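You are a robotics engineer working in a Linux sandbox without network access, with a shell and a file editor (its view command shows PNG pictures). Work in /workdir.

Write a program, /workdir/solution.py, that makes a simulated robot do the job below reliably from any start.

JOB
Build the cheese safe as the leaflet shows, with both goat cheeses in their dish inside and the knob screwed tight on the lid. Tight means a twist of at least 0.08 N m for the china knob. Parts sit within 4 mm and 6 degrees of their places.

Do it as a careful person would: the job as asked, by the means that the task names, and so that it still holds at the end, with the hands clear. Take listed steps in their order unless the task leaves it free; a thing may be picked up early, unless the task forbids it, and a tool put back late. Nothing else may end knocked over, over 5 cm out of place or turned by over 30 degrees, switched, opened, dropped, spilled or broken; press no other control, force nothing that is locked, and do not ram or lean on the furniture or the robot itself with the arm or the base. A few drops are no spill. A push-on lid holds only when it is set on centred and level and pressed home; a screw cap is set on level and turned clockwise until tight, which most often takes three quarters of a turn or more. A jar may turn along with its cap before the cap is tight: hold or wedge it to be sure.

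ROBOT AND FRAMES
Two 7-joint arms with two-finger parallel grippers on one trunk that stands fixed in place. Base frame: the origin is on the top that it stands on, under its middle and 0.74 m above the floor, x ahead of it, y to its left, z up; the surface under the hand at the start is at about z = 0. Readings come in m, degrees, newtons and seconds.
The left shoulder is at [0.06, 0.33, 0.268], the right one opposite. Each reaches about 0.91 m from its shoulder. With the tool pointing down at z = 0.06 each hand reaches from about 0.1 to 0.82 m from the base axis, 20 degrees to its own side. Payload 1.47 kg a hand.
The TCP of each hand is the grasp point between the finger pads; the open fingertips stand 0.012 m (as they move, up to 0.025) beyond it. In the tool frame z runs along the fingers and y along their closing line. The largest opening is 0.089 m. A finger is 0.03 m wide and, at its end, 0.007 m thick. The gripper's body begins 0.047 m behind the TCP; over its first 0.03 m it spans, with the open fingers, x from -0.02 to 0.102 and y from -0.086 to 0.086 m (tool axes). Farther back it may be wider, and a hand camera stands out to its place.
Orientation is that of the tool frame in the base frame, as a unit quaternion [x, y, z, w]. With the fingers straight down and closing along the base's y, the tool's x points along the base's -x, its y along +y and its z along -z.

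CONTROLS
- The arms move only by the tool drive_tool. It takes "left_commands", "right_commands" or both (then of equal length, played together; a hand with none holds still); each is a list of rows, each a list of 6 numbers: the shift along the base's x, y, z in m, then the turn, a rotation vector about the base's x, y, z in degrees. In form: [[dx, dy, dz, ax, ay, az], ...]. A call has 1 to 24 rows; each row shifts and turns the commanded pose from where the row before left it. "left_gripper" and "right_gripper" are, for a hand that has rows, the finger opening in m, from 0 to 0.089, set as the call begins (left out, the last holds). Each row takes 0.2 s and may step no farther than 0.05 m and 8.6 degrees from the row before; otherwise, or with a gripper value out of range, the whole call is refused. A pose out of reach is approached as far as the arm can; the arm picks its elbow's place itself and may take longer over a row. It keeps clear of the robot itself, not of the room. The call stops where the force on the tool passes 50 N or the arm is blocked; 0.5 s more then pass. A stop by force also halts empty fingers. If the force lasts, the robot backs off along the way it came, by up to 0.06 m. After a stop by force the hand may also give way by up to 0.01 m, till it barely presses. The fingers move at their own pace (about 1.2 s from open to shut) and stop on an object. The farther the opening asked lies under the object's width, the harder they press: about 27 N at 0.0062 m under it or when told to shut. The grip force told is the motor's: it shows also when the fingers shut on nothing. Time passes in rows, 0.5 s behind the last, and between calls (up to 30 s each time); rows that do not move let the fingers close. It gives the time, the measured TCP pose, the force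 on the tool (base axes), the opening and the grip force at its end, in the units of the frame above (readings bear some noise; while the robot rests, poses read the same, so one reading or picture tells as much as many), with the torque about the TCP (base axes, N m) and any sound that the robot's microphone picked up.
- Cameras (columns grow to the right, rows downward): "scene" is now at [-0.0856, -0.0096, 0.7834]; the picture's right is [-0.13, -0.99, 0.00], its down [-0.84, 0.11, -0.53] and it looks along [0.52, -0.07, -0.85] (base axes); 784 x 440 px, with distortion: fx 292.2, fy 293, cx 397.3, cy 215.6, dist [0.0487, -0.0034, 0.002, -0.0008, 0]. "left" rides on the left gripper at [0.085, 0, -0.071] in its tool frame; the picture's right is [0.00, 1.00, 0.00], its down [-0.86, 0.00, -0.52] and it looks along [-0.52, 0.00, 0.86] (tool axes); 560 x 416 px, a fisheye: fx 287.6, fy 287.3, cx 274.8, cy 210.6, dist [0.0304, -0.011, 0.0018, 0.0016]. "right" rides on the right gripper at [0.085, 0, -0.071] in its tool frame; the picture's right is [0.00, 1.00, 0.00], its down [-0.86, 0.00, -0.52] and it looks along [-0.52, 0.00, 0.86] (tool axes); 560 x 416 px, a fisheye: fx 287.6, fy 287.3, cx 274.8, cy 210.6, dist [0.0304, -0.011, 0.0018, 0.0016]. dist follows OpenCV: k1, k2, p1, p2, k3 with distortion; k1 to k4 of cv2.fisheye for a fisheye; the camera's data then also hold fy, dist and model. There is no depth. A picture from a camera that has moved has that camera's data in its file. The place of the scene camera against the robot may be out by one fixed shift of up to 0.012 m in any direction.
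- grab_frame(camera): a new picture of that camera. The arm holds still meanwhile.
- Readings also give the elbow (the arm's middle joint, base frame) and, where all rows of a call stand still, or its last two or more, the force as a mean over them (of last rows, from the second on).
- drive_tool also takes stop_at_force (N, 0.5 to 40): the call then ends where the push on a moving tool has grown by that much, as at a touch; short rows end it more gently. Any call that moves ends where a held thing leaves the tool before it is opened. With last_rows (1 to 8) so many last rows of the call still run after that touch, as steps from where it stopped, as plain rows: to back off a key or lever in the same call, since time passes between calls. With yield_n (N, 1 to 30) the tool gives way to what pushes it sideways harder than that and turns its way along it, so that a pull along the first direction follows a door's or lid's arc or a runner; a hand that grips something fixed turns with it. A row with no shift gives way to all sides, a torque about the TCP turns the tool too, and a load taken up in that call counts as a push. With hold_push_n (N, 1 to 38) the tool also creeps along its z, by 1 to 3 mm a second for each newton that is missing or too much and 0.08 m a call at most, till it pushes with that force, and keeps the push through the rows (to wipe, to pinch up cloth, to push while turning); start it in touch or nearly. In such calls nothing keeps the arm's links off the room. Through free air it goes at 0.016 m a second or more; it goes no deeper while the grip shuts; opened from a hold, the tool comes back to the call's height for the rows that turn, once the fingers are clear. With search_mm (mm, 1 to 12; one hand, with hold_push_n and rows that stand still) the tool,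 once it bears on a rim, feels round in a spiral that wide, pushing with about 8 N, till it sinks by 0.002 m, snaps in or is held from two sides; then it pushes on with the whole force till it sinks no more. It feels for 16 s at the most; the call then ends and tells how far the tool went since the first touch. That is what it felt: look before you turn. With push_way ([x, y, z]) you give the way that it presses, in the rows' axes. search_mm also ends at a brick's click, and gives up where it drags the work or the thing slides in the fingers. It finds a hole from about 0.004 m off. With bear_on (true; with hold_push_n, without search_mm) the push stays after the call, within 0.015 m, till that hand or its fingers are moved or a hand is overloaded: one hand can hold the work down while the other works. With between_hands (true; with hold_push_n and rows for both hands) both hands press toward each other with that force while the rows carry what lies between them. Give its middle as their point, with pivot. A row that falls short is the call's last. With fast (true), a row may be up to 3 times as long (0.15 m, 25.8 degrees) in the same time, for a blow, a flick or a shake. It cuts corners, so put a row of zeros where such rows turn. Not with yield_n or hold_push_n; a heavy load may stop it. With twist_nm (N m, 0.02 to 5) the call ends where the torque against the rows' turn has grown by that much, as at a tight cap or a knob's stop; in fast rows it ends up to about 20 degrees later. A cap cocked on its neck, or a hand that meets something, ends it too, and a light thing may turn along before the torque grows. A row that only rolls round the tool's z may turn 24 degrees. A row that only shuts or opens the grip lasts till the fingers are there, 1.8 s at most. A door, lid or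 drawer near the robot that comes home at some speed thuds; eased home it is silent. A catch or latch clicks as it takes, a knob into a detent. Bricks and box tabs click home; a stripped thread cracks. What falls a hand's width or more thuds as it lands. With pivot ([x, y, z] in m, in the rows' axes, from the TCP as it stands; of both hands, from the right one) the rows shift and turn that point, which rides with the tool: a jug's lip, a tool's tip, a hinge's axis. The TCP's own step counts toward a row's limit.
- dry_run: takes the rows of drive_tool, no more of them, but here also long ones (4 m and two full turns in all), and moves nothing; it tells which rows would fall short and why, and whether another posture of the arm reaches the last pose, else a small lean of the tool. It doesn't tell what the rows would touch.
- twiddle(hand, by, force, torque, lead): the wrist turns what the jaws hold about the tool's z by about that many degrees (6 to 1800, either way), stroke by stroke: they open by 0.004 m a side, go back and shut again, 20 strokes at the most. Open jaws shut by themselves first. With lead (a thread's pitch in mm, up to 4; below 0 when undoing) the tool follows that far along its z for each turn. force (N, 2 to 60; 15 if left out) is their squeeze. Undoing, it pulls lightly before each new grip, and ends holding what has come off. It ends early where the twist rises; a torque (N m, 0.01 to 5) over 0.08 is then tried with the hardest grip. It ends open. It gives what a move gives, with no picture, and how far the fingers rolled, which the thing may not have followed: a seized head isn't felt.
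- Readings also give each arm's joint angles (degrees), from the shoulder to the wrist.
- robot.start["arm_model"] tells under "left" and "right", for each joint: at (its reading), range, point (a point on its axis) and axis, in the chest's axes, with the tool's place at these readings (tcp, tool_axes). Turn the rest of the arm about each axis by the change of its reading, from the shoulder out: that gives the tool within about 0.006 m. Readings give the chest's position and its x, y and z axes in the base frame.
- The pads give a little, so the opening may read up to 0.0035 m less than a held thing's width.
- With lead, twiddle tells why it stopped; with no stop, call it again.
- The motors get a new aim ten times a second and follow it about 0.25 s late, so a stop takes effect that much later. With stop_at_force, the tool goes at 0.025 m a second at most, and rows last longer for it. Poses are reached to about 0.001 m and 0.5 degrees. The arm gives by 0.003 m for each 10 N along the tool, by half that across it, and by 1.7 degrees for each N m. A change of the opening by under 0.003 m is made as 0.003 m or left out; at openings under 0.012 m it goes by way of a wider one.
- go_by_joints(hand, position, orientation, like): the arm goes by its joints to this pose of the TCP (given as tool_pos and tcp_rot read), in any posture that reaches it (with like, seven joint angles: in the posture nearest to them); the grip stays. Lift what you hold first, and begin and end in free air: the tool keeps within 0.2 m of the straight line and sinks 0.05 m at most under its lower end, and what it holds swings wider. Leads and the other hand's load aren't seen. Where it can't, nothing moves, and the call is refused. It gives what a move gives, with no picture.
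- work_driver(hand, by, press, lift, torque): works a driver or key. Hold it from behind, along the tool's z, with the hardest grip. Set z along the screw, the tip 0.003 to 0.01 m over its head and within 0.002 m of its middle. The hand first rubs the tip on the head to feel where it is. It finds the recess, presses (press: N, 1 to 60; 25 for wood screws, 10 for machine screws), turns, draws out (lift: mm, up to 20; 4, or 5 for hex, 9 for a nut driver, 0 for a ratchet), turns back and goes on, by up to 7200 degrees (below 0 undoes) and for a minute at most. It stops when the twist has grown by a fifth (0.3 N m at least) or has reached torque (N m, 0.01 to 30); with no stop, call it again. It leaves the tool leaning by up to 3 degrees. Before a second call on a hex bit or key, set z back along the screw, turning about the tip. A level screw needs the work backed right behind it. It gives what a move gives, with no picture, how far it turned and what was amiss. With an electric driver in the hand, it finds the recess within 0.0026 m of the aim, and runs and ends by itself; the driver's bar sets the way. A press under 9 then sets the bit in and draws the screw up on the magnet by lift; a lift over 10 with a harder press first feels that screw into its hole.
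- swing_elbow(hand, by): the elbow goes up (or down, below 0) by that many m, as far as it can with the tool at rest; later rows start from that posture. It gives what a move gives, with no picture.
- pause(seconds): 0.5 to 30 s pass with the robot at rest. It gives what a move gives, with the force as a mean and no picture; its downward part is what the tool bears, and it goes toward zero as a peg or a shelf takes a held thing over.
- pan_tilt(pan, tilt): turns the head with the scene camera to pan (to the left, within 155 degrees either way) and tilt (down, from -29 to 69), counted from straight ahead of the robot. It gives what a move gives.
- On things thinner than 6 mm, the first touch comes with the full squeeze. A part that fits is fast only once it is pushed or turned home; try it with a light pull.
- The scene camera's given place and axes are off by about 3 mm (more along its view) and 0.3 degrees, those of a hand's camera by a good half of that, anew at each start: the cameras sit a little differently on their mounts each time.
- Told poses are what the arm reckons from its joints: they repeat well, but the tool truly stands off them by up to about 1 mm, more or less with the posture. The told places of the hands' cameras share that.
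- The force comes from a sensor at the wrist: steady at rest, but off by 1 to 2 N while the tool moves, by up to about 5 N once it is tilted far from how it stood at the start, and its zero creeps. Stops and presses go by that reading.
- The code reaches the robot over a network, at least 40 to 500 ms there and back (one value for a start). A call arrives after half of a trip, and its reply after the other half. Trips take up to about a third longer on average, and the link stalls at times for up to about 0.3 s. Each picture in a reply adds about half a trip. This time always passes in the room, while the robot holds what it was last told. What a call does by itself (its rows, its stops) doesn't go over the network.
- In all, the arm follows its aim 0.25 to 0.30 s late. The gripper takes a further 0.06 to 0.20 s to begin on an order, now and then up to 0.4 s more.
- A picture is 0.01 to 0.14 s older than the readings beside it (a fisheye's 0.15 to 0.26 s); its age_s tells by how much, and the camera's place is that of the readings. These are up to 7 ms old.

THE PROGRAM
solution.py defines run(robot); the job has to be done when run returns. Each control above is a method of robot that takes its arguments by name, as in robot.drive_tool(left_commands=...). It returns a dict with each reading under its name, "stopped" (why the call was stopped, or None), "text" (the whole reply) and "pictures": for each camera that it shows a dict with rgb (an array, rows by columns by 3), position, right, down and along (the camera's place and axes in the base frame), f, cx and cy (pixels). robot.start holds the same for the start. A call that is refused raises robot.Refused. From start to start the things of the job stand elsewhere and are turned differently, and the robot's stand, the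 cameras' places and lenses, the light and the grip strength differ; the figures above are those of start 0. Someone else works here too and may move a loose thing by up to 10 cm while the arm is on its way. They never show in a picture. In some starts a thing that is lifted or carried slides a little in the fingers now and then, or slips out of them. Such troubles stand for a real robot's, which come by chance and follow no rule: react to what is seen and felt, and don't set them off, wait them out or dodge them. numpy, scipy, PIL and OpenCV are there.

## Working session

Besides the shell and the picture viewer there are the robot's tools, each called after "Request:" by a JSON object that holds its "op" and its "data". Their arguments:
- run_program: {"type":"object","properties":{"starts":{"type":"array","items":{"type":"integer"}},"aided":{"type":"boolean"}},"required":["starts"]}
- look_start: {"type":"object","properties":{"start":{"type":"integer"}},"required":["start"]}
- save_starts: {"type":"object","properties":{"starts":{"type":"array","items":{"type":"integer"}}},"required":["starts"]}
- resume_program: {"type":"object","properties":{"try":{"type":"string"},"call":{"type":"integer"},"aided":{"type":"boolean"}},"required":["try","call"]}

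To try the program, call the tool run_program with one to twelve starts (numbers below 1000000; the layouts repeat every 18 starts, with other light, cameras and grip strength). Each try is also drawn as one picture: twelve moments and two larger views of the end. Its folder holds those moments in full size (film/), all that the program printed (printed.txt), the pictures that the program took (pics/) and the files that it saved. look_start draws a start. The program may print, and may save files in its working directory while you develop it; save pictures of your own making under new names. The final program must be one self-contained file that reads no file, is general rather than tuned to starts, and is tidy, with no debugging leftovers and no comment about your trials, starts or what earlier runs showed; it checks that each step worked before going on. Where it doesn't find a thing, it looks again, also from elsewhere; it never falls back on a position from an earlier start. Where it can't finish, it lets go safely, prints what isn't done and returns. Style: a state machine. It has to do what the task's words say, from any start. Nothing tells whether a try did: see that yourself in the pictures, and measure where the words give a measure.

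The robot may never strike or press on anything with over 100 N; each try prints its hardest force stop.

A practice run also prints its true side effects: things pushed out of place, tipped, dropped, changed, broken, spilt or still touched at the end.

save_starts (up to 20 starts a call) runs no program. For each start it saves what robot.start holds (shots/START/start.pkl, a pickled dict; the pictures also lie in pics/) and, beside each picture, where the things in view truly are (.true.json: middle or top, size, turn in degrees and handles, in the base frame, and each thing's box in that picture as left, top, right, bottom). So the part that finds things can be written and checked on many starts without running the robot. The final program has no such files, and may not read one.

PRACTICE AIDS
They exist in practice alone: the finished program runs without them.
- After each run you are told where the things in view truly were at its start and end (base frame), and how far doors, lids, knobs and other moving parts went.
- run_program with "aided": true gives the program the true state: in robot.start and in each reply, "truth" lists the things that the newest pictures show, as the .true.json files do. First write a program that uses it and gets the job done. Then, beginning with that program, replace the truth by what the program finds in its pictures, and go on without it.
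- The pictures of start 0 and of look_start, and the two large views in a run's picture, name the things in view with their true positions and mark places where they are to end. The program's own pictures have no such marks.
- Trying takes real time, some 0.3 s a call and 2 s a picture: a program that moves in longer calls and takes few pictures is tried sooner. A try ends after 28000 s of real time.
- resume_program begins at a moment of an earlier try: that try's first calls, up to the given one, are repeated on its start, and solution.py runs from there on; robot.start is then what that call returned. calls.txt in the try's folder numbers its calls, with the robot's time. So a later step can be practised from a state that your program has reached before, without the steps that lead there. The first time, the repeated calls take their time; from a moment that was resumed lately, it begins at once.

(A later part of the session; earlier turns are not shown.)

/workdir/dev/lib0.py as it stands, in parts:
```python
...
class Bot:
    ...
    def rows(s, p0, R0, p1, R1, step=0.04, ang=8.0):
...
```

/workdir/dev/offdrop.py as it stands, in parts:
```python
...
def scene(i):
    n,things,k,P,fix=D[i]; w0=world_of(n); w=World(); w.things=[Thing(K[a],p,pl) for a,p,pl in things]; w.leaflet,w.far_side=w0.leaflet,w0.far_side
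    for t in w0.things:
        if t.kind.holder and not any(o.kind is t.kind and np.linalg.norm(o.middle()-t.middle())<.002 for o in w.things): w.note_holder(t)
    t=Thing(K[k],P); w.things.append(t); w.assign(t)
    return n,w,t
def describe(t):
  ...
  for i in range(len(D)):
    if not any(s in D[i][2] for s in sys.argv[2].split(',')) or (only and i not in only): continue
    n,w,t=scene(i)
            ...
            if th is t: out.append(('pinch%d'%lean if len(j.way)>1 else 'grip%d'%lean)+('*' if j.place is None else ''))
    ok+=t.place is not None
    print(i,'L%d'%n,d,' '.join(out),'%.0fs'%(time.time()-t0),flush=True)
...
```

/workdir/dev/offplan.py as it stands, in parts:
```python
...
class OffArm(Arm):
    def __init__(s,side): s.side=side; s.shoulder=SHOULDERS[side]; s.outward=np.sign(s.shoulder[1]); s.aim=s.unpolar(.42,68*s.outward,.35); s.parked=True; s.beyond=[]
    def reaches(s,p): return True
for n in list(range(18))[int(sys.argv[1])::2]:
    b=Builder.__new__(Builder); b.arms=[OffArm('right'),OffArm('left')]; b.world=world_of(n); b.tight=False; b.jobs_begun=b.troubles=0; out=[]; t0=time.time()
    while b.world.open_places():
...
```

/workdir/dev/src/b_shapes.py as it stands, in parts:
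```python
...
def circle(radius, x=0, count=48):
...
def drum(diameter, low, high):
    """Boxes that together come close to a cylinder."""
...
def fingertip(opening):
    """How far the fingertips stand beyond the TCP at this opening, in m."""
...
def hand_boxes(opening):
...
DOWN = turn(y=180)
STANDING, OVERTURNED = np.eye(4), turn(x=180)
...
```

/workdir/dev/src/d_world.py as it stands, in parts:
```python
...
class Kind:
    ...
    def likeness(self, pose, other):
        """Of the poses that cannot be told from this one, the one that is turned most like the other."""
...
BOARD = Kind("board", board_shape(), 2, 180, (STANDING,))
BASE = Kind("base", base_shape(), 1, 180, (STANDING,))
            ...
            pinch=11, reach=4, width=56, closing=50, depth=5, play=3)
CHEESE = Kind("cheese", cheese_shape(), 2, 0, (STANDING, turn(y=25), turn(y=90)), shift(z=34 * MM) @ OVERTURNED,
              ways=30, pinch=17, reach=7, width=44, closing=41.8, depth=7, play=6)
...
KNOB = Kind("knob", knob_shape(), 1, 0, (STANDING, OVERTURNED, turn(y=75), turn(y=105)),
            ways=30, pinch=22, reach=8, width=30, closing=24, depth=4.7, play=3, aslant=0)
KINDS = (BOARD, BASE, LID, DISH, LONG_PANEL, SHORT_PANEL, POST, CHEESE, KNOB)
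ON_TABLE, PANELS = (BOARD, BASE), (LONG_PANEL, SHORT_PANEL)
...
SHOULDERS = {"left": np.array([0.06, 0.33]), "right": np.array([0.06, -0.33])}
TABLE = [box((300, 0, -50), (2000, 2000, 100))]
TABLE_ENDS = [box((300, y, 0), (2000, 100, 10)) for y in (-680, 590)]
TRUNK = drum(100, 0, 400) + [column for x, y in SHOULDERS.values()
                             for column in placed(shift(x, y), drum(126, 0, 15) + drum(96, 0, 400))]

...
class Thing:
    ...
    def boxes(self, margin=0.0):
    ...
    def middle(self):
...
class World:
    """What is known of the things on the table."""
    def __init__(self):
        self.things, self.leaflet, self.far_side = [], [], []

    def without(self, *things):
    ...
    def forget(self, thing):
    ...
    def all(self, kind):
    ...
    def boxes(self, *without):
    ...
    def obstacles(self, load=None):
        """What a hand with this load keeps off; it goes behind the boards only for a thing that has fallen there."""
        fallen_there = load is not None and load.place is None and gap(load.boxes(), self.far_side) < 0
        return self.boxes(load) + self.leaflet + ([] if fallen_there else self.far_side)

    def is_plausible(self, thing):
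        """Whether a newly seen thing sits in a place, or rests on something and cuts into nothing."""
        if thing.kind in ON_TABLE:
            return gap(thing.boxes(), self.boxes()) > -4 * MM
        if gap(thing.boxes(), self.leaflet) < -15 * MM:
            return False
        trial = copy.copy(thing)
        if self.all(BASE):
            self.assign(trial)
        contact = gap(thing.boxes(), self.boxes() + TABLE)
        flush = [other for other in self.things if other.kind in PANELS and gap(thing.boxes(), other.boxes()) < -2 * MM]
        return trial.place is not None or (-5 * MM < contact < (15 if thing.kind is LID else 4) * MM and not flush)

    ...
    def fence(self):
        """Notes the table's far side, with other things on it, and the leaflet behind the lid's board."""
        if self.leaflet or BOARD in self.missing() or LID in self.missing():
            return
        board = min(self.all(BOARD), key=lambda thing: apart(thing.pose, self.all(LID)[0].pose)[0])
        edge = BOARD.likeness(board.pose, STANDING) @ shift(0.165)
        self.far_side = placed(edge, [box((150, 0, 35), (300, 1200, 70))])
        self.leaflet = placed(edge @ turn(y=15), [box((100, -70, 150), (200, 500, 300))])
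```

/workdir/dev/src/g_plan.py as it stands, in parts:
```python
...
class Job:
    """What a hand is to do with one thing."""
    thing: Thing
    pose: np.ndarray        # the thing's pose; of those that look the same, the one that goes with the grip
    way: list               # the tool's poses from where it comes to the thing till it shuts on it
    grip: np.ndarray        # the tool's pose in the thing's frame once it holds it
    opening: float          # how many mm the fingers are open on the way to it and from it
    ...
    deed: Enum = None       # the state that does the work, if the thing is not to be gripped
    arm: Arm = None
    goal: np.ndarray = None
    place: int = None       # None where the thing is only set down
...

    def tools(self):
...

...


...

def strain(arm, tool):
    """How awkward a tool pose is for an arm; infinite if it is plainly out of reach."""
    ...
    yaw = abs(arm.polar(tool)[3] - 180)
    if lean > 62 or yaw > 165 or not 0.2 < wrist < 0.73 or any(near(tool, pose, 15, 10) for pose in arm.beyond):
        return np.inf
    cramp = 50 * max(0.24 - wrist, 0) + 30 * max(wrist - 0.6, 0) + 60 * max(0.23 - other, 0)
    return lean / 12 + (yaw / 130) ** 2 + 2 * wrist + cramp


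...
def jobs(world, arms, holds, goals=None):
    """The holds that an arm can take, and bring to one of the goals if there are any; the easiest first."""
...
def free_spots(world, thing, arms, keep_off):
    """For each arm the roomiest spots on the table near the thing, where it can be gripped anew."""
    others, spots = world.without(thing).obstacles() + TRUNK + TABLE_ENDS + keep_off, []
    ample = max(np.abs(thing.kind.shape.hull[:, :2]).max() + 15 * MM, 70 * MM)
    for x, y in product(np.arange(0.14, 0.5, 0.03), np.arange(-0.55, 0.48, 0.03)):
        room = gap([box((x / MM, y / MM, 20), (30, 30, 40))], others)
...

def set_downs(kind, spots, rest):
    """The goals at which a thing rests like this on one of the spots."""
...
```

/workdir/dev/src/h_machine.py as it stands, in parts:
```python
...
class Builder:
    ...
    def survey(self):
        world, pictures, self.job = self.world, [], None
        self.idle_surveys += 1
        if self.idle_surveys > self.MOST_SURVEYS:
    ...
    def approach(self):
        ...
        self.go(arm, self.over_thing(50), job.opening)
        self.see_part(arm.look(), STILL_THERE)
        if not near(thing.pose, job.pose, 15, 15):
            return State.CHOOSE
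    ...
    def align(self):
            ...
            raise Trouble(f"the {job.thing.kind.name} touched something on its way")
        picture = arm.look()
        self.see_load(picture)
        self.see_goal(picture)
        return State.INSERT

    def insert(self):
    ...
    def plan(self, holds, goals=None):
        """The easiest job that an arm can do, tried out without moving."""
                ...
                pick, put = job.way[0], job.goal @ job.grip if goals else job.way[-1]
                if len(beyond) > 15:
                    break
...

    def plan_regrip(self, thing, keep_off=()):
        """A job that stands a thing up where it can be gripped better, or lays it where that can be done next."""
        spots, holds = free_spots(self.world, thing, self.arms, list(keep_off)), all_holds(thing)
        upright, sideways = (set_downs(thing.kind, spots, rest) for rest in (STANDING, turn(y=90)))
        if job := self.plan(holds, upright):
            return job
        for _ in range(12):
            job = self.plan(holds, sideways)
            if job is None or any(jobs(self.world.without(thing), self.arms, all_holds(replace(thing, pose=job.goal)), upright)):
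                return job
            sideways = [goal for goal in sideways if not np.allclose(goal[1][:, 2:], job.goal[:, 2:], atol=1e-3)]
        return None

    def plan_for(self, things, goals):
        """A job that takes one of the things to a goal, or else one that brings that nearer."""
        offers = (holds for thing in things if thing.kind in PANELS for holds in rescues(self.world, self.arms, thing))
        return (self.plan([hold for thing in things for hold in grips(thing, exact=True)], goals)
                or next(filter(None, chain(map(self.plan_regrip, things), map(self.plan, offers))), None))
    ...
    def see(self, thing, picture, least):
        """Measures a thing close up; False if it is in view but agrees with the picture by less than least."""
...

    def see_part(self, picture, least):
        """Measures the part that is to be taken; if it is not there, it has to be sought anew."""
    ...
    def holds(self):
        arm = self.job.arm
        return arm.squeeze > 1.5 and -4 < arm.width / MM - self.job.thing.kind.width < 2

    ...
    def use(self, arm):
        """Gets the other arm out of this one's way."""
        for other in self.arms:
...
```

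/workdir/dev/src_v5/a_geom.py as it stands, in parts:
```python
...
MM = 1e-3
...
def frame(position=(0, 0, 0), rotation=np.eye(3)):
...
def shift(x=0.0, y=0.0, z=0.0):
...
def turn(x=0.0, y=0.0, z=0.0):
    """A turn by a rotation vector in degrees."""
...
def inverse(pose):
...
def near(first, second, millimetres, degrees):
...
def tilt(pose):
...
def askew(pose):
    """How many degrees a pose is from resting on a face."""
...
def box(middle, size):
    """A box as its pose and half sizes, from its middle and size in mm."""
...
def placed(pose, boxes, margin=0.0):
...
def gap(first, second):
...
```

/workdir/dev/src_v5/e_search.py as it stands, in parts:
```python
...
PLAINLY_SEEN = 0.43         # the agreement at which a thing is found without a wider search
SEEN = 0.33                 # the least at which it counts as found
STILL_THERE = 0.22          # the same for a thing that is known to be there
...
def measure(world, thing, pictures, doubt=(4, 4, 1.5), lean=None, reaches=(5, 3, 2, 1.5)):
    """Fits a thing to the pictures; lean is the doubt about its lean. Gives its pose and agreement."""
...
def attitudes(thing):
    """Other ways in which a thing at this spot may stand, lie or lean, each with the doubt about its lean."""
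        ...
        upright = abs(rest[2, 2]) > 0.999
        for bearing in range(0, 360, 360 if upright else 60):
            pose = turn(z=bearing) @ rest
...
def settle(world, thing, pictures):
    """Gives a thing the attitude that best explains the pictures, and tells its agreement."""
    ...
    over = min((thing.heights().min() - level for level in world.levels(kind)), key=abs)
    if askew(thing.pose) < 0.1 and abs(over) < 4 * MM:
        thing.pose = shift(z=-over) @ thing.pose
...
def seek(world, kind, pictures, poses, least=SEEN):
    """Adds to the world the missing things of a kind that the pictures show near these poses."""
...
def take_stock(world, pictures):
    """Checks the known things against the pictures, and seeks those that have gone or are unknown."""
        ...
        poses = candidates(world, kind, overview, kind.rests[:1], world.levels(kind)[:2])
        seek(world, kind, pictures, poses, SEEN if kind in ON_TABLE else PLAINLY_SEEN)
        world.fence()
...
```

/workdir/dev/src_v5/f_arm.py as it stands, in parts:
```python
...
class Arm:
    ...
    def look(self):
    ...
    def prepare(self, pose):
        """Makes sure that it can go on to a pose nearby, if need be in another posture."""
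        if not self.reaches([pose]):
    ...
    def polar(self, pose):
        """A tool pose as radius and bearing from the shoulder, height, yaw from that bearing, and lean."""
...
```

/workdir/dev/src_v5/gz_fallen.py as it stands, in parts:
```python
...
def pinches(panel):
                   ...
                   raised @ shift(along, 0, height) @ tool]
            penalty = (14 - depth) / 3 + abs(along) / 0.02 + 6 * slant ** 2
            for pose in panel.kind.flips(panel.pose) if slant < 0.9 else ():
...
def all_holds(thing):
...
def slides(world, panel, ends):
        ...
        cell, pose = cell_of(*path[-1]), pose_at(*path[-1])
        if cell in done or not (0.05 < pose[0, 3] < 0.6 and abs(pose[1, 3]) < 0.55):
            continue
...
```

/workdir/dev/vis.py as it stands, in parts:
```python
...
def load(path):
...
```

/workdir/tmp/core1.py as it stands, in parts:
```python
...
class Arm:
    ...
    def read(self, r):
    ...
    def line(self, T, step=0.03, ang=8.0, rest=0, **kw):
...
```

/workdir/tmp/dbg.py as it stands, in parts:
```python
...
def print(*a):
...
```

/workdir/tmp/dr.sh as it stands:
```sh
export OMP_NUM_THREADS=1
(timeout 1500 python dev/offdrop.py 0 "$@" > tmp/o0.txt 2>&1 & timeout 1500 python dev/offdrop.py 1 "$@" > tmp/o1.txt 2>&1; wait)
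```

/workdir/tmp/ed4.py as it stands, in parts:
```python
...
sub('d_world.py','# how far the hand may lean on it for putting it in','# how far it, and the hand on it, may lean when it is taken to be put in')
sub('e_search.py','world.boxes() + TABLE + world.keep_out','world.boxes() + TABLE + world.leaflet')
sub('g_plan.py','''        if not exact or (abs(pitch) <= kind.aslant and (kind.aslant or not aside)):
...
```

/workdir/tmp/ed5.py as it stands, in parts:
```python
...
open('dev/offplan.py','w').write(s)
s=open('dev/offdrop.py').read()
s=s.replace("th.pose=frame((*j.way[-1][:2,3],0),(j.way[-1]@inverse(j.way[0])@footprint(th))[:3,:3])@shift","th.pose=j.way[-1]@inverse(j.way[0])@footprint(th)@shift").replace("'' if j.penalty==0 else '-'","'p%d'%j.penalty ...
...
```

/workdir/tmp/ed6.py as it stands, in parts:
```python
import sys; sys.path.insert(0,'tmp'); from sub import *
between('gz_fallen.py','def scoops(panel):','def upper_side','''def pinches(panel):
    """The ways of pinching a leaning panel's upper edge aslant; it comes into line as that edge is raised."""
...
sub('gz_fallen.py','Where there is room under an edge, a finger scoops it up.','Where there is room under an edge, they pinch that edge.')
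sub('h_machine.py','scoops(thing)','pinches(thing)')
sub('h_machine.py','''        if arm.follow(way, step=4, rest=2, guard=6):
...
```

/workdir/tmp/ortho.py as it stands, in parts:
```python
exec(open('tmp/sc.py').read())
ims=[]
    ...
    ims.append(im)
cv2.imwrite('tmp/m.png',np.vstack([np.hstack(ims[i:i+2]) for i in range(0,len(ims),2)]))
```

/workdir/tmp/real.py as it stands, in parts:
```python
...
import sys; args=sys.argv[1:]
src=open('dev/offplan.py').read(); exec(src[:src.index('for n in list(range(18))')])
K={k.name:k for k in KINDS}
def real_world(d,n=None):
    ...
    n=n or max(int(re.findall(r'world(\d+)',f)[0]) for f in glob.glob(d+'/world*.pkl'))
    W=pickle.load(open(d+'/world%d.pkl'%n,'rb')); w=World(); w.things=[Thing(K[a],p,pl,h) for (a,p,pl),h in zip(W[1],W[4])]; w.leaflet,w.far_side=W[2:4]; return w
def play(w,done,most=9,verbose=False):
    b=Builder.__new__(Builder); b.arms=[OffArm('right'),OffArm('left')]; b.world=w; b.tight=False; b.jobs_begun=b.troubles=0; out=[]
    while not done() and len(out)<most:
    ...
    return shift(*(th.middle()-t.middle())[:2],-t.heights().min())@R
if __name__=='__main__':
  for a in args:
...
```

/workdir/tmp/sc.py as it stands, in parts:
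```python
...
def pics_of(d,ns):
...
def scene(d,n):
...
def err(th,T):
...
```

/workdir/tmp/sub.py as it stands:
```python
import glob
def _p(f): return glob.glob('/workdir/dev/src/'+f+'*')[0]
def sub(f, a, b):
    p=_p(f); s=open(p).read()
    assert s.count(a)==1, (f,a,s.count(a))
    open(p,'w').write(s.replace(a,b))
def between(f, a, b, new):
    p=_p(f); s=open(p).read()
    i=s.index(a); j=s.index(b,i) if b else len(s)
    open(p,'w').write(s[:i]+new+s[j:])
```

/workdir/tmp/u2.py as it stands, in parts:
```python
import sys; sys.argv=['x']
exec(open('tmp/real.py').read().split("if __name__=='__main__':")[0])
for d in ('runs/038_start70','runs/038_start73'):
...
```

Request:
{"op": "run_program", "data": {"starts": [75,76], "aided": true}}

```text
start 75: the program ran to its end; ended at 297 s after 863 calls; force stops 0; side effects: none; picture: runs/040_start75/film.png
truly, at the start (base frame, m): cheese safe base middle [0.379, 0.034, 0.013], turned 35.0 degrees; grooved post middle [0.275, 0.44, 0.068], turned -90.0 degrees; grooved post middle [0.275, 0.38, 0.068], turned 0.0 degrees; grooved post middle [0.275, 0.32, 0.068], turned -90.0 degrees; grooved post middle [0.275, 0.26, 0.068], turned 0.0 degrees; long gauze panel middle [0.505, 0.405, 0.057], turned -90.0 degrees; long gauze panel middle [0.405, 0.405, 0.057], turned -90.0 degrees; short gauze panel middle [0.455, 0.275, 0.057], turned -90.0 degrees; short gauze panel middle [0.35, 0.275, 0.057], turned -90.0 degrees; blue stoneware dish middle [0.321, -0.147, 0.018], turned -14.0 degrees; goat cheese middle [0.302, -0.242, 0.027], turned 63.0 degrees; goat cheese middle [0.171, -0.267, 0.017], turned 36.0 degrees; cheese safe lid middle [0.47, -0.244, 0.036], turned -92.0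 degrees; china knob middle [0.171, -0.083, 0.016], turned -132.0 degrees; panel board middle [0.39, 0.35, 0.015], turned -90.0 degrees; lid board middle [0.392, -0.242, 0.011], turned -92.0 degrees
truly, at the end (base frame, m): cheese safe base middle [0.379, 0.034, 0.013], turned 35.0 degrees; grooved post middle [0.275, 0.44, 0.068], turned -90.0 degrees; grooved post middle [0.275, 0.38, 0.068], turned 0.0 degrees; grooved post middle [0.275, 0.32, 0.068], turned -90.0 degrees; grooved post middle [0.275, 0.26, 0.068], turned 0.0 degrees; long gauze panel middle [0.505, 0.405, 0.057], turned -90.0 degrees; long gauze panel middle [0.405, 0.405, 0.057], turned -90.0 degrees; short gauze panel middle [0.455, 0.275, 0.057], turned -90.0 degrees; short gauze panel middle [0.35, 0.275, 0.057], turned -90.0 degrees; blue stoneware dish middle [0.321, -0.147, 0.018], turned -14.0 degrees; goat cheese middle [0.302, -0.242, 0.027], turned 63.0 degrees; goat cheese middle [0.171, -0.267, 0.017], turned 36.0 degrees; cheese safe lid middle [0.47, -0.244, 0.036], turned -92.0 degrees; china knob middle [0.171, -0.083, 0.016], turned -132.0 degrees; panel board middle [0.39, 0.35, 0.015], turned -90.0 degrees; small red t-shirt middle [0.661, 0.079, 0.032], its own corners (two of the hem, then the upper outer ends) [[0.576, 0.065, 0.002], [0.653, 0.083, 0.001], [0.709, -0.019, 0.001], [0.604, 0.153, 0.001]], the middle of its top edge [0.751, 0.052, 0.002], 21% lying open
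t=177 TIME CAP

start 76: the program ran to its end; ended at 437 s after 863 calls; force stops 0; side effects: none; picture: runs/040_start76/film.png
truly, at the start (base frame, m): cheese safe base middle [0.278, -0.079, 0.013], turned -158.0 degrees; grooved post middle [0.175, 0.29, 0.068], turned -90.0 degrees; grooved post middle [0.175, 0.23, 0.068], turned 0.0 degrees; grooved post middle [0.175, 0.17, 0.068], turned -90.0 degrees; grooved post middle [0.175, 0.11, 0.068], turned 0.0 degrees; long gauze panel middle [0.405, 0.255, 0.057], turned -90.0 degrees; long gauze panel middle [0.305, 0.255, 0.057], turned -90.0 degrees; short gauze panel middle [0.355, 0.125, 0.057], turned -90.0 degrees; short gauze panel middle [0.25, 0.125, 0.057], turned -90.0 degrees; blue stoneware dish middle [0.194, -0.263, 0.018], turned 158.0 degrees; goat cheese middle [0.236, -0.386, 0.027], turned 46.0 degrees; goat cheese middle [0.098, -0.437, 0.017], turned 81.0 degrees; cheese safe lid middle [0.368, -0.36, 0.036], turned -90.0 degrees; china knob middle [0.083, -0.21, 0.016], turned 2.0 degrees; small red t-shirt middle [0.561, -0.071, 0.032], its own corners (two of the hem, then the upper outer ends) [[0.476, -0.086, 0.002], [0.553, -0.067, 0.001], [0.609, -0.169, 0.001], [0.504, 0.003, 0.001]], the middle of its top edge [0.651, -0.099, 0.002], 21% lying open; panel board middle [0.29, 0.2, 0.015], turned -90.0 degrees
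truly, at the end (base frame, m): cheese safe base middle [0.278, -0.079, 0.013], turned -158.0 degrees; grooved post middle [0.175, 0.29, 0.068], turned -90.0 degrees; grooved post middle [0.175, 0.23, 0.068], turned 0.0 degrees; grooved post middle [0.175, 0.17, 0.068], turned -90.0 degrees; grooved post middle [0.175, 0.11, 0.068], turned 0.0 degrees; long gauze panel middle [0.405, 0.255, 0.057], turned -90.0 degrees; long gauze panel middle [0.305, 0.255, 0.057], turned -90.0 degrees; short gauze panel middle [0.355, 0.125, 0.057], turned -90.0 degrees; short gauze panel middle [0.25, 0.125, 0.057], turned -90.0 degrees; blue stoneware dish middle [0.194, -0.263, 0.018], turned 158.0 degrees; goat cheese middle [0.236, -0.386, 0.027], turned 46.0 degrees; goat cheese middle [0.098, -0.437, 0.017], turned 81.0 degrees; cheese safe lid middle [0.368, -0.36, 0.036], turned -90.0 degrees; china knob middle [0.083, -0.21, 0.016], turned 2.0 degrees; panel board middle [0.29, 0.2, 0.015], turned -90.0 degrees; small red t-shirt middle [0.561, -0.071, 0.032], its own corners (two of the hem, then the upper outer ends) [[0.476, -0.086, 0.002], [0.553, -0.067, 0.001], [0.609, -0.169, 0.001], [0.504, 0.003, 0.001]], the middle of its top edge [0.651, -0.099, 0.002], 21% lying open
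t=248 TIME CAP
```

```bash
cd /workdir; cat > tmp/u3.py <<'E'
import sys,re,collections; sys.argv=['x']
exec(open('tmp/real.py').read().split("if __name__=='__main__':")[0])
D=sum((pickle.load(open(f,'rb')) for f in glob.glob('runs/040_*/reach.pkl')),[])
R=[]
cols={'mast':TRUNK[:4],'left':TRUNK[4:12],'right':TRUNK[12:]}
for side,t,ok,txt in D:
    arm=OffArm(side); a=arm.polar(t); oth='left' if side=='right' else 'right'
    hb=placed(t,hand_boxes(.048)); W=t[:3,3]-.27*t[:3,2]
    why='' if ok else re.search(r'row \d+: ([^;]*)',txt).group(1)[-14:]; rows='' if ok else re.search(r'short: row ([\d, ]*)',txt).group(1)
    R.append(dict(side=side,ok=ok,why=why,first=int(rows.split(',')[0]) if rows else 99,last=int(rows.strip().split(',')[-1]) if rows else 0,own=gap(hb,cols[side])*1000,oth=gap(hb,cols[oth])*1000,mast=gap(hb,cols['mast'])*1000,wr=np.linalg.norm(W[:2]-arm.shoulder),wo=np.linalg.norm(W[:2]-SHOULDERS[oth]),wm=np.hypot(*W[:2]),lean=180-tilt(t),yaw=(a[3]-180)*arm.outward,r=a[0],bear=a[1]*arm.outward,alt='another posture' in txt,x=t[0,3],y=t[1,3]*arm.outward,wx=W[0],wy=W[1]*arm.outward,st=strain(arm,t)))
pickle.dump(R,open('tmp/R.pkl','wb'))
print(len(R),collections.Counter((r['why'],r['alt'],r['last']==11) for r in R))
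import matplotlib; matplotlib.use('Agg'); import matplotlib.pyplot as plt
f,A=plt.subplots(2,3,figsize=(17,10)); A=A.ravel()
C={'':'g'," robot's body":'r',' the other arm':'b'}
def c(r): return 'g' if r['ok'] else 'r' if 'body' in r['why'] else 'b' if 'other' in r['why'] else 'k'
def sc(ax,x,y,cond):
    rs=[r for r in R if cond(r)]; ax.scatter([r[x] for r in rs],[r[y] for r in rs],c=[c(r) for r in rs],s=10); ax.set_xlabel(x); ax.set_ylabel(y); ax.grid()
sc(A[0],'own','wr',lambda r:r['own']<130 and r['mast']>60); sc(A[1],'oth','wo',lambda r:r['oth']<150 and r['mast']>60); sc(A[2],'mast','wm',lambda r:r['mast']<130 and r['own']>60 and r['oth']>70)
free=lambda r:r['own']>50 and r['oth']>60 and r['mast']>50
sc(A[3],'wr','yaw',free); sc(A[4],'wy','wx',free); sc(A[5],'wr','lean',free)
plt.tight_layout(); plt.savefig('tmp/m.png',dpi=85)
E
python tmp/u3.py
```

```text
1680 Counter({('', False, False): 1200, (' the other arm', False, True): 102, (' the shoulder)', True, True): 92, ("e robot's body", True, True): 87, ("e robot's body", False, True): 81, (' the other arm', True, True): 56, (' the other arm', True, False): 19, ('m is stretched', False, True): 18, (' the shoulder)', False, True): 11, (' the shoulder)', True, False): 6, ("e robot's body", True, False): 6, (' the shoulder)', False, False): 2})Traceback (most recent call last):
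  File "/workdir/tmp/u3.py", line 13, in <module>
    import matplotlib; matplotlib.use('Agg'); import matplotlib.pyplot as plt
    ^^^^^^^^^^^^^^^^^
ModuleNotFoundError: No module named 'matplotlib'
```

View /workdir/tmp/m.png

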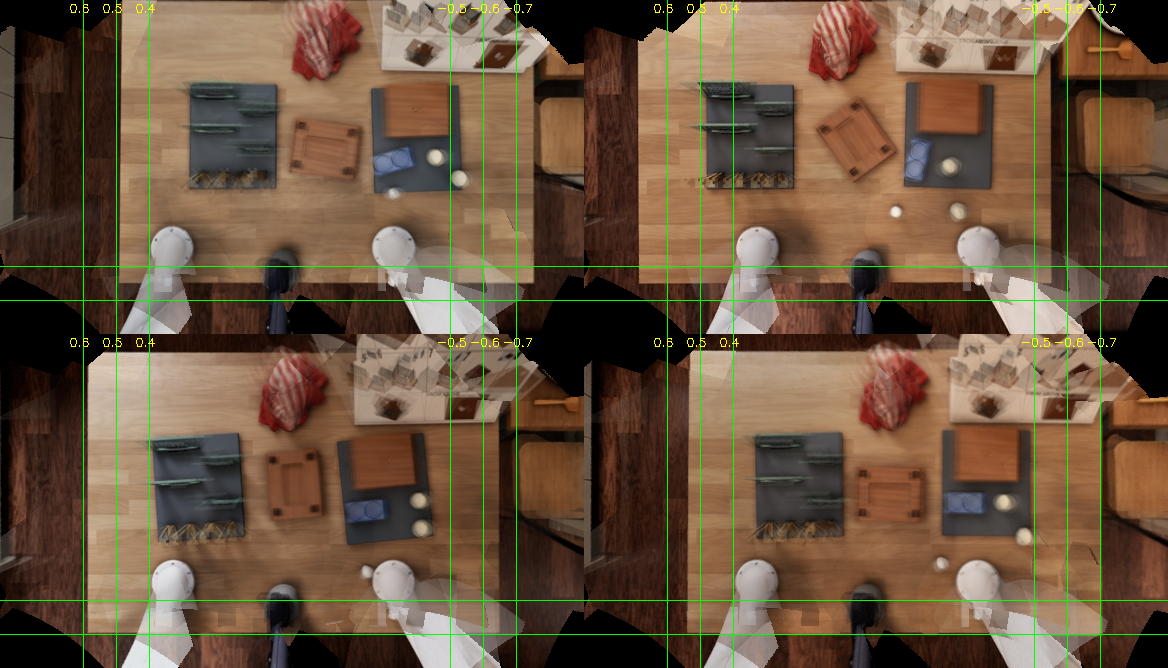

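```bash
cd /workdir; cat > tmp/u4.py <<'E'
import pickle,cv2,numpy as np
R=pickle.load(open('tmp/R.pkl','rb'))
def c(r): return (0,170,0) if r['ok'] else (0,0,255) if 'body' in r['why'] else (255,0,0) if 'other' in r['why'] else (0,0,0)
def sc(x,y,cond):
    rs=[r for r in R if cond(r)]; X=np.array([r[x] for r in rs]);Y=np.array([r[y] for r in rs]); im=np.full((420,500,3),255,np.uint8)
    fx=lambda v:int(40+(v-X.min())/np.ptp(X)*450); fy=lambda v:int(390-(v-Y.min())/np.ptp(Y)*370)
    for v in np.linspace(X.min(),X.max(),8): cv2.line(im,(fx(v),20),(fx(v),390),(220,)*3); cv2.putText(im,'%.3g'%v,(fx(v)-15,408),0,.35,0)
    for v in np.linspace(Y.min(),Y.max(),8): cv2.line(im,(40,fy(v)),(490,fy(v)),(220,)*3); cv2.putText(im,'%.3g'%v,(2,fy(v)),0,.35,0)
    for r in rs: cv2.circle(im,(fx(r[x]),fy(r[y])),2,c(r),-1)
    cv2.putText(im,'x=%s y=%s'%(x,y),(150,14),0,.5,0); return im
free=lambda r:r['own']>50 and r['oth']>60 and r['mast']>50
A=[sc('own','wr',lambda r:r['own']<130 and r['mast']>60), sc('oth','wo',lambda r:r['oth']<150 and r['mast']>60), sc('mast','wm',lambda r:r['mast']<130 and r['own']>60 and r['oth']>70),
sc('wr','yaw',free), sc('wy','wx',free), sc('wr','lean',free)]
cv2.imwrite('tmp/m.png',np.vstack([np.hstack(A[:3]),np.hstack(A[3:])]))
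E
python tmp/u4.py
```

```text
(no output)
```

View /workdir/tmp/m.png

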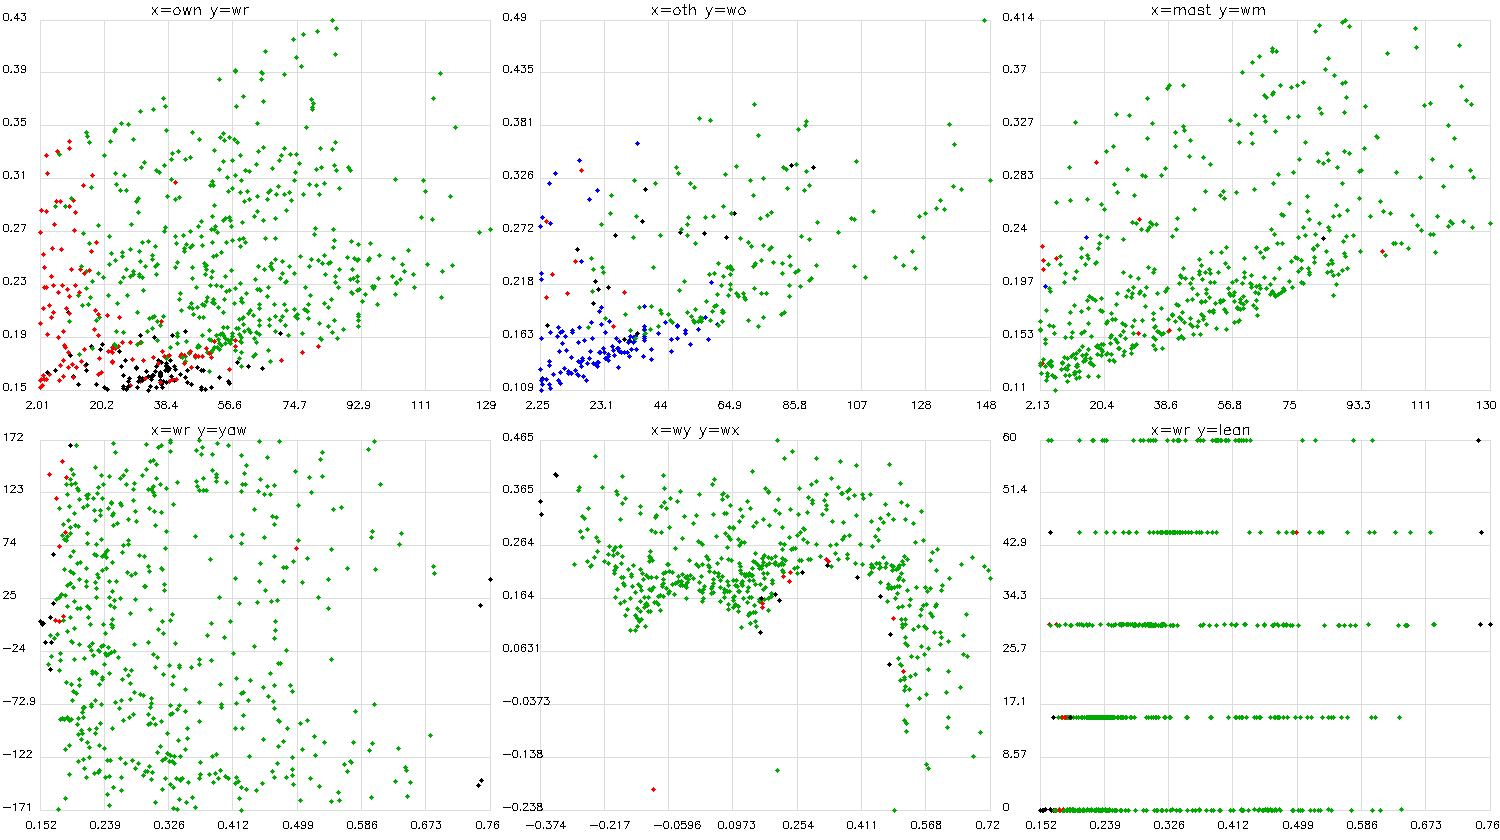

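```bash
cd /workdir; python - <<'E'
import sys; sys.path.insert(0,'tmp')
from sub import *
sub('d_world','''TABLE_ENDS = [box((300, y, 0), (2000, 100, 10)) for y in (-680, 590)]
''','')
sub('d_world','''                             for column in placed(shift(x, y), drum(126, 0, 15) + drum(96, 0, 400))]''',
'''                             for column in placed(shift(x, y), drum(126, 0, 15) + drum(110, 0, 400))]''')
sub('d_world','''self.things, self.leaflet, self.far_side = [], [], []''','''self.things, self.leaflet, self.far_side, self.ends = [], [], [], []''')
sub('d_world','''return self.boxes(load) + self.leaflet + ([] if fallen_there else self.far_side)''','''return self.boxes(load) + self.leaflet + self.ends + ([] if fallen_there else self.far_side)''')
sub('d_world','''            return gap(thing.boxes(), self.boxes()) > -4 * MM
''','''            return gap(placed(shift(z=-thing.pose[2, 3]), thing.boxes()), self.boxes()) > -4 * MM
''')
sub('d_world','''        """Notes the table's far side, with other things on it, and the leaflet behind the lid's board."""''',
'''        """Notes the table's ends, its far side with other things on it, and the leaflet behind the lid's board."""''')
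sub('d_world','''        self.far_side = placed(edge, [''','''        middles = sorted(board.pose[1, 3] for board in self.all(BOARD))
        self.ends = [box((300, y / MM + out, -5), (2000, 200, 10)) for y, out in zip(middles, (-390, 390))]
        self.far_side = placed(edge, [''')
sub('e_search','''    if askew(thing.pose) < 0.1 and abs(over) < 4 * MM:''','''    if askew(thing.pose) < 0.1 and (abs(over) < 4 * MM or kind in ON_TABLE):''')
sub('e_search','''        seek(world, kind, pictures, poses, SEEN if kind in ON_TABLE else PLAINLY_SEEN)''',
'''        seek(world, kind, pictures, poses, {BOARD: STILL_THERE, BASE: SEEN}.get(kind, PLAINLY_SEEN))''')
sub('g_plan','world.without(thing).obstacles() + TRUNK + TABLE_ENDS + keep_off','world.without(thing).obstacles() + TRUNK + keep_off')
sub('g_plan','np.arange(-0.55, 0.48, 0.03)','np.arange(-0.61, 0.6, 0.03)')
sub('g_plan','''    if lean > 62 or yaw > 165 or not 0.2 < wrist < 0.73 or any(near(tool, pose, 15, 10) for pose in arm.beyond):
        return np.inf
''','''    if lean > 62 or yaw > 168 or not 0.19 < wrist < 0.72 or other < 0.175:
        return np.inf
    if any(near(tool, pose, 15, 10) for pose in arm.beyond):
        return np.inf
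''')
sub('g_plan','''    arm: Arm = None
''','''    leeway: float = 2       # how many mm wider than it is the thing may lie between the pads
    arm: Arm = None
''')
sub('g_plan','''def strain(arm, tool):''','''def rough_grips(knob):
    """Ways of taking a lying knob from any side. It turns in the fingers, so they only serve to shift it."""
    for yaw, pitch, reach in product(range(0, 360, 15), range(-60, 61, 15), (8, 3)):
        tool = frame(knob.middle()) @ turn(z=yaw) @ DOWN @ turn(y=pitch) @ shift(z=reach * MM - fingertip(30 * MM))
        yield Job(knob, knob.pose, [tool], inverse(knob.pose) @ tool, 52, 6 - reach / 4, leeway=9)


def strain(arm, tool):''')
sub('gz_fallen','''        if cell in done or not (0.05 < pose[0, 3] < 0.6 and abs(pose[1, 3]) < 0.55):''','''        if cell in done or not (0.05 < pose[0, 3] < 0.6 and abs(pose[1, 3]) < 0.7):''')
sub('gz_fallen','penalty = (14 - depth) / 3 +','penalty = (15 - depth) / 3 +')
sub('h_machine','''        world, pictures, self.job = self.world, [], None
''','''        if not self.world.leaflet:      # a first survey that made no sense is not built on
            self.world = World()
        world, pictures, self.job = self.world, [], None
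''')
sub('h_machine','''        self.see_part(arm.look(), STILL_THERE)
        if not near(thing.pose, job.pose, 15, 15):''','''        picture = arm.look()
        self.see_attitude(picture)
        self.see_part(picture, STILL_THERE)
        if not near(thing.pose, job.pose, 15, 15):''')
sub('h_machine','''    def see_part(self, picture, least):''','''    def see_attitude(self, picture):
        """From close by a part may turn out to lie in another way than it seemed to from afar."""
        thing = self.job.thing
        trial = replace(thing)
        if thing.place is None and not (thing.kind.period and self.see(thing, picture, SEEN)):
            if settle(self.world.without(thing), trial, [picture]) >= PLAINLY_SEEN:
                thing.pose = thing.kind.likeness(trial.pose, thing.pose)

    def see_part(self, picture, least):''')
sub('h_machine','''-4 < arm.width / MM - self.job.thing.kind.width < 2''','''-4 < arm.width / MM - self.job.thing.kind.width < self.job.leeway''')
sub('h_machine','if len(beyond) > 15:','if len(beyond) > 50:')
between('h_machine','    def plan_regrip(','    def plan_for(','''    def plan_regrip(self, thing, keep_off=()):
        """A job that stands a thing up where it can be gripped better, or lays it where that can be done next."""
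        spots, holds = free_spots(self.world, thing, self.arms, list(keep_off)), all_holds(thing)
        upright, sideways = (set_downs(thing.kind, spots, rest) for rest in (STANDING, turn(y=90)))
        if job := self.plan(holds, upright):
            return job
        if thing.kind is KNOB and abs(thing.pose[2, 2]) < 0.5:
            holds += rough_grips(thing)
        for _ in range(12):
            job = self.plan(holds, sideways)
            laid = job and all_holds(replace(thing, pose=job.goal))
            if not job or any(jobs(self.world.without(thing), self.arms, laid, upright)):
                return job
            sideways = [goal for goal in sideways if not np.allclose(goal[1][:, 2:], job.goal[:, 2:], atol=1e-3)]
        return None

''')
s=open('dev/offplan.py').read()
s=s.replace('''    def reaches(s,p): return True''','''    def reaches(s,p):
        t=p[-1]; hb=placed(t,hand_boxes(.048)); own,oth=(TRUNK[4:12],TRUNK[12:])[::int(s.outward)]
        return gap(hb,own)>.010 and gap(hb,oth)>.032''')
open('dev/offplan.py','w').write(s)
s=open('tmp/real.py').read()
s=s.replace("w.leaflet,w.far_side=W[2:4]; return w","w.leaflet,w.far_side=W[2:4]; w.ends=[box((300,y/MM+o,-5),(2000,200,10)) for y,o in zip(sorted(b.pose[1,3] for b in w.all(BOARD)),(-390,390))]; return w")
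open('tmp/real.py','w').write(s)
s=open('dev/offdrop.py').read()
s=s.replace("w.leaflet,w.far_side=w0.leaflet,w0.far_side","w.leaflet,w.far_side,w.ends=w0.leaflet,w0.far_side,w0.ends")
s=s.replace("src=open('dev/offplan.py').read(); exec(src[:src.index('for n in list(range(18))')])\nK={k.name:k for k in KINDS}","exec(open('tmp/real.py').read().split(\"if __name__=='__main__':\")[0])")
i=s.index("    b=Builder.__new__"); j=s.index("    ok+=t.place")
s=s[:i]+"    t0=time.time(); d=describe(t); tot+=1; out=play(w,lambda:t.place is not None,12); out=[o for o in out if '*' in o or 'drag' in o or 'erect' in o or o=='FAIL' or o is out[-1]]\n"+s[j:]
open('dev/offdrop.py','w').write(s)
E
export OMP_NUM_THREADS=1; (python tmp/real.py 038_start69 038_start70 038_start71:18 038_start71 > tmp/o0.txt 2>&1 & python tmp/real.py 038_start73 038_start82 038_start84 > tmp/o1.txt 2>&1; wait); cat tmp/o0.txt tmp/o1.txt
cat > tmp/u5.py <<'E'
exec(open('tmp/sc.py').read())
d='runs/038_start72'; w,pics,T=scene(d,77); 
for t in w.all(CHEESE):
    if t.place is None: w.forget(t)
take_stock(w,pics); th=[t for t in w.all(CHEESE) if t.place is None][0]; print(th.middle()*1000,tilt(th.pose),err(th,T))
w2=w.without(th)
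for pose,lean in [(th.pose,0)]+attitudes(th):
    t=Thing(CHEESE,pose)
    for _ in range(2 if lean else 1): t.pose,s=measure(w2,t,pics,lean=lean)
    print('%d->%d %.2f %s'%(tilt(pose),tilt(t.pose),s,w2.is_plausible(t)),end='; ')
for n in (65,78,379):
    t=replace(th); s=settle(w2,t,pics_of(d,[n])); print('\n',n,s,t.middle()*1000,tilt(t.pose),t.pose[:3,2])
E
python tmp/u5.py
```

```text
038_start69 liR0/0*t0[140 -10] diR0/0 4s
038_start70 knL1/15*t90[140 -10] knR14/60*t0[ 140 -160] knL0/0 18s
038_start71:18 liR0/0*t0[170 -40] diR0/0 4s
038_start71 shL0/0*t0[140  50] shR0/0*t0[ 170 -100] poL0/0*t90[380 410] poL30/60*t0[440 410] poL0/0 24s
038_start73 knR35/0*t90[140 -70] knR14/60*t0[ 260 -520] knR0/0 28s
038_start82 loL0/0*t0[140  50] shR0/0*t0[ 140 -100] poL45/45*t0[140 200] poR15/15 19s
038_start84 shL0/0*t0[320 470] loL0/0*t0[140  50] poL45/45*t0[140 170] poL15/15 19s
[ 331.37 -497.33   32.54] 102.6955472978032 e1.8 t77/79
102->102 0.87 True; 0->0 0.57 False; 25->12 0.65 True; 25->12 0.65 True; 25->11 0.63 True; 25->7 0.63 True; 25->11 0.64 True; 25->11 0.64 True; 90->117 0.57 False; 90->85 0.34 True; 90->77 0.87 True; 90->62 0.57 False; 90->94 0.34 True; 90->102 0.87 True; 
 65 0.9116991744259797 [ 332.28 -497.7    32.65] 79.4967785190521 [-0.22  0.96  0.18]

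 78 0.9036105643057012 [ 331.87 -497.5    32.02] 79.91592386863906 [-0.22  0.96  0.18]

 379 0.8668757581138928 [ 332.   -497.78   32.44] 79.77574825314142 [-0.22  0.96  0.18]
```

```bash
cd /workdir; python - <<'E'
import sys; sys.path.insert(0,'tmp')
from sub import *
sub('e_search','range(0, 360, 360 if upright else 60)','range(0, 360, 360 if upright else 30 if abs(rest[2, 2]) < 0.5 else 60)')
sub('d_world','(STANDING, turn(y=25), turn(y=90))','(STANDING, turn(y=25), turn(y=80))')
E
sed -i 's/(only and i not in only): continue/(only and i not in only) or i%int(os.environ.get("STRIDE",1)): continue/' dev/offdrop.py
STRIDE=2 timeout 570 bash tmp/dr.sh post; cat tmp/o0.txt tmp/o1.txt | cut -c1-150 | grep -c . ; grep -h "FAIL\|^ok\|Error" tmp/o0.txt tmp/o1.txt | cut -c1-170; awk '{print NF-7}' tmp/o0.txt tmp/o1.txt | sort -n | uniq -c
```

```text
41
8 L0 post s90 z0-19 [373   5] shL0/0*t0 shR0/0*t0 FAIL 30s
176 L10 post s90 z0-19 [468  46] shL0/0*t0 shR0/0*t0 FAIL 30s
ok 17 of 19
14 L1 post s65 z0-73 [450  63] shL0/0*t0 FAIL 16s
ok 19 of 20
      2 -3
      7 2
     18 3
     12 4
      2 5
```

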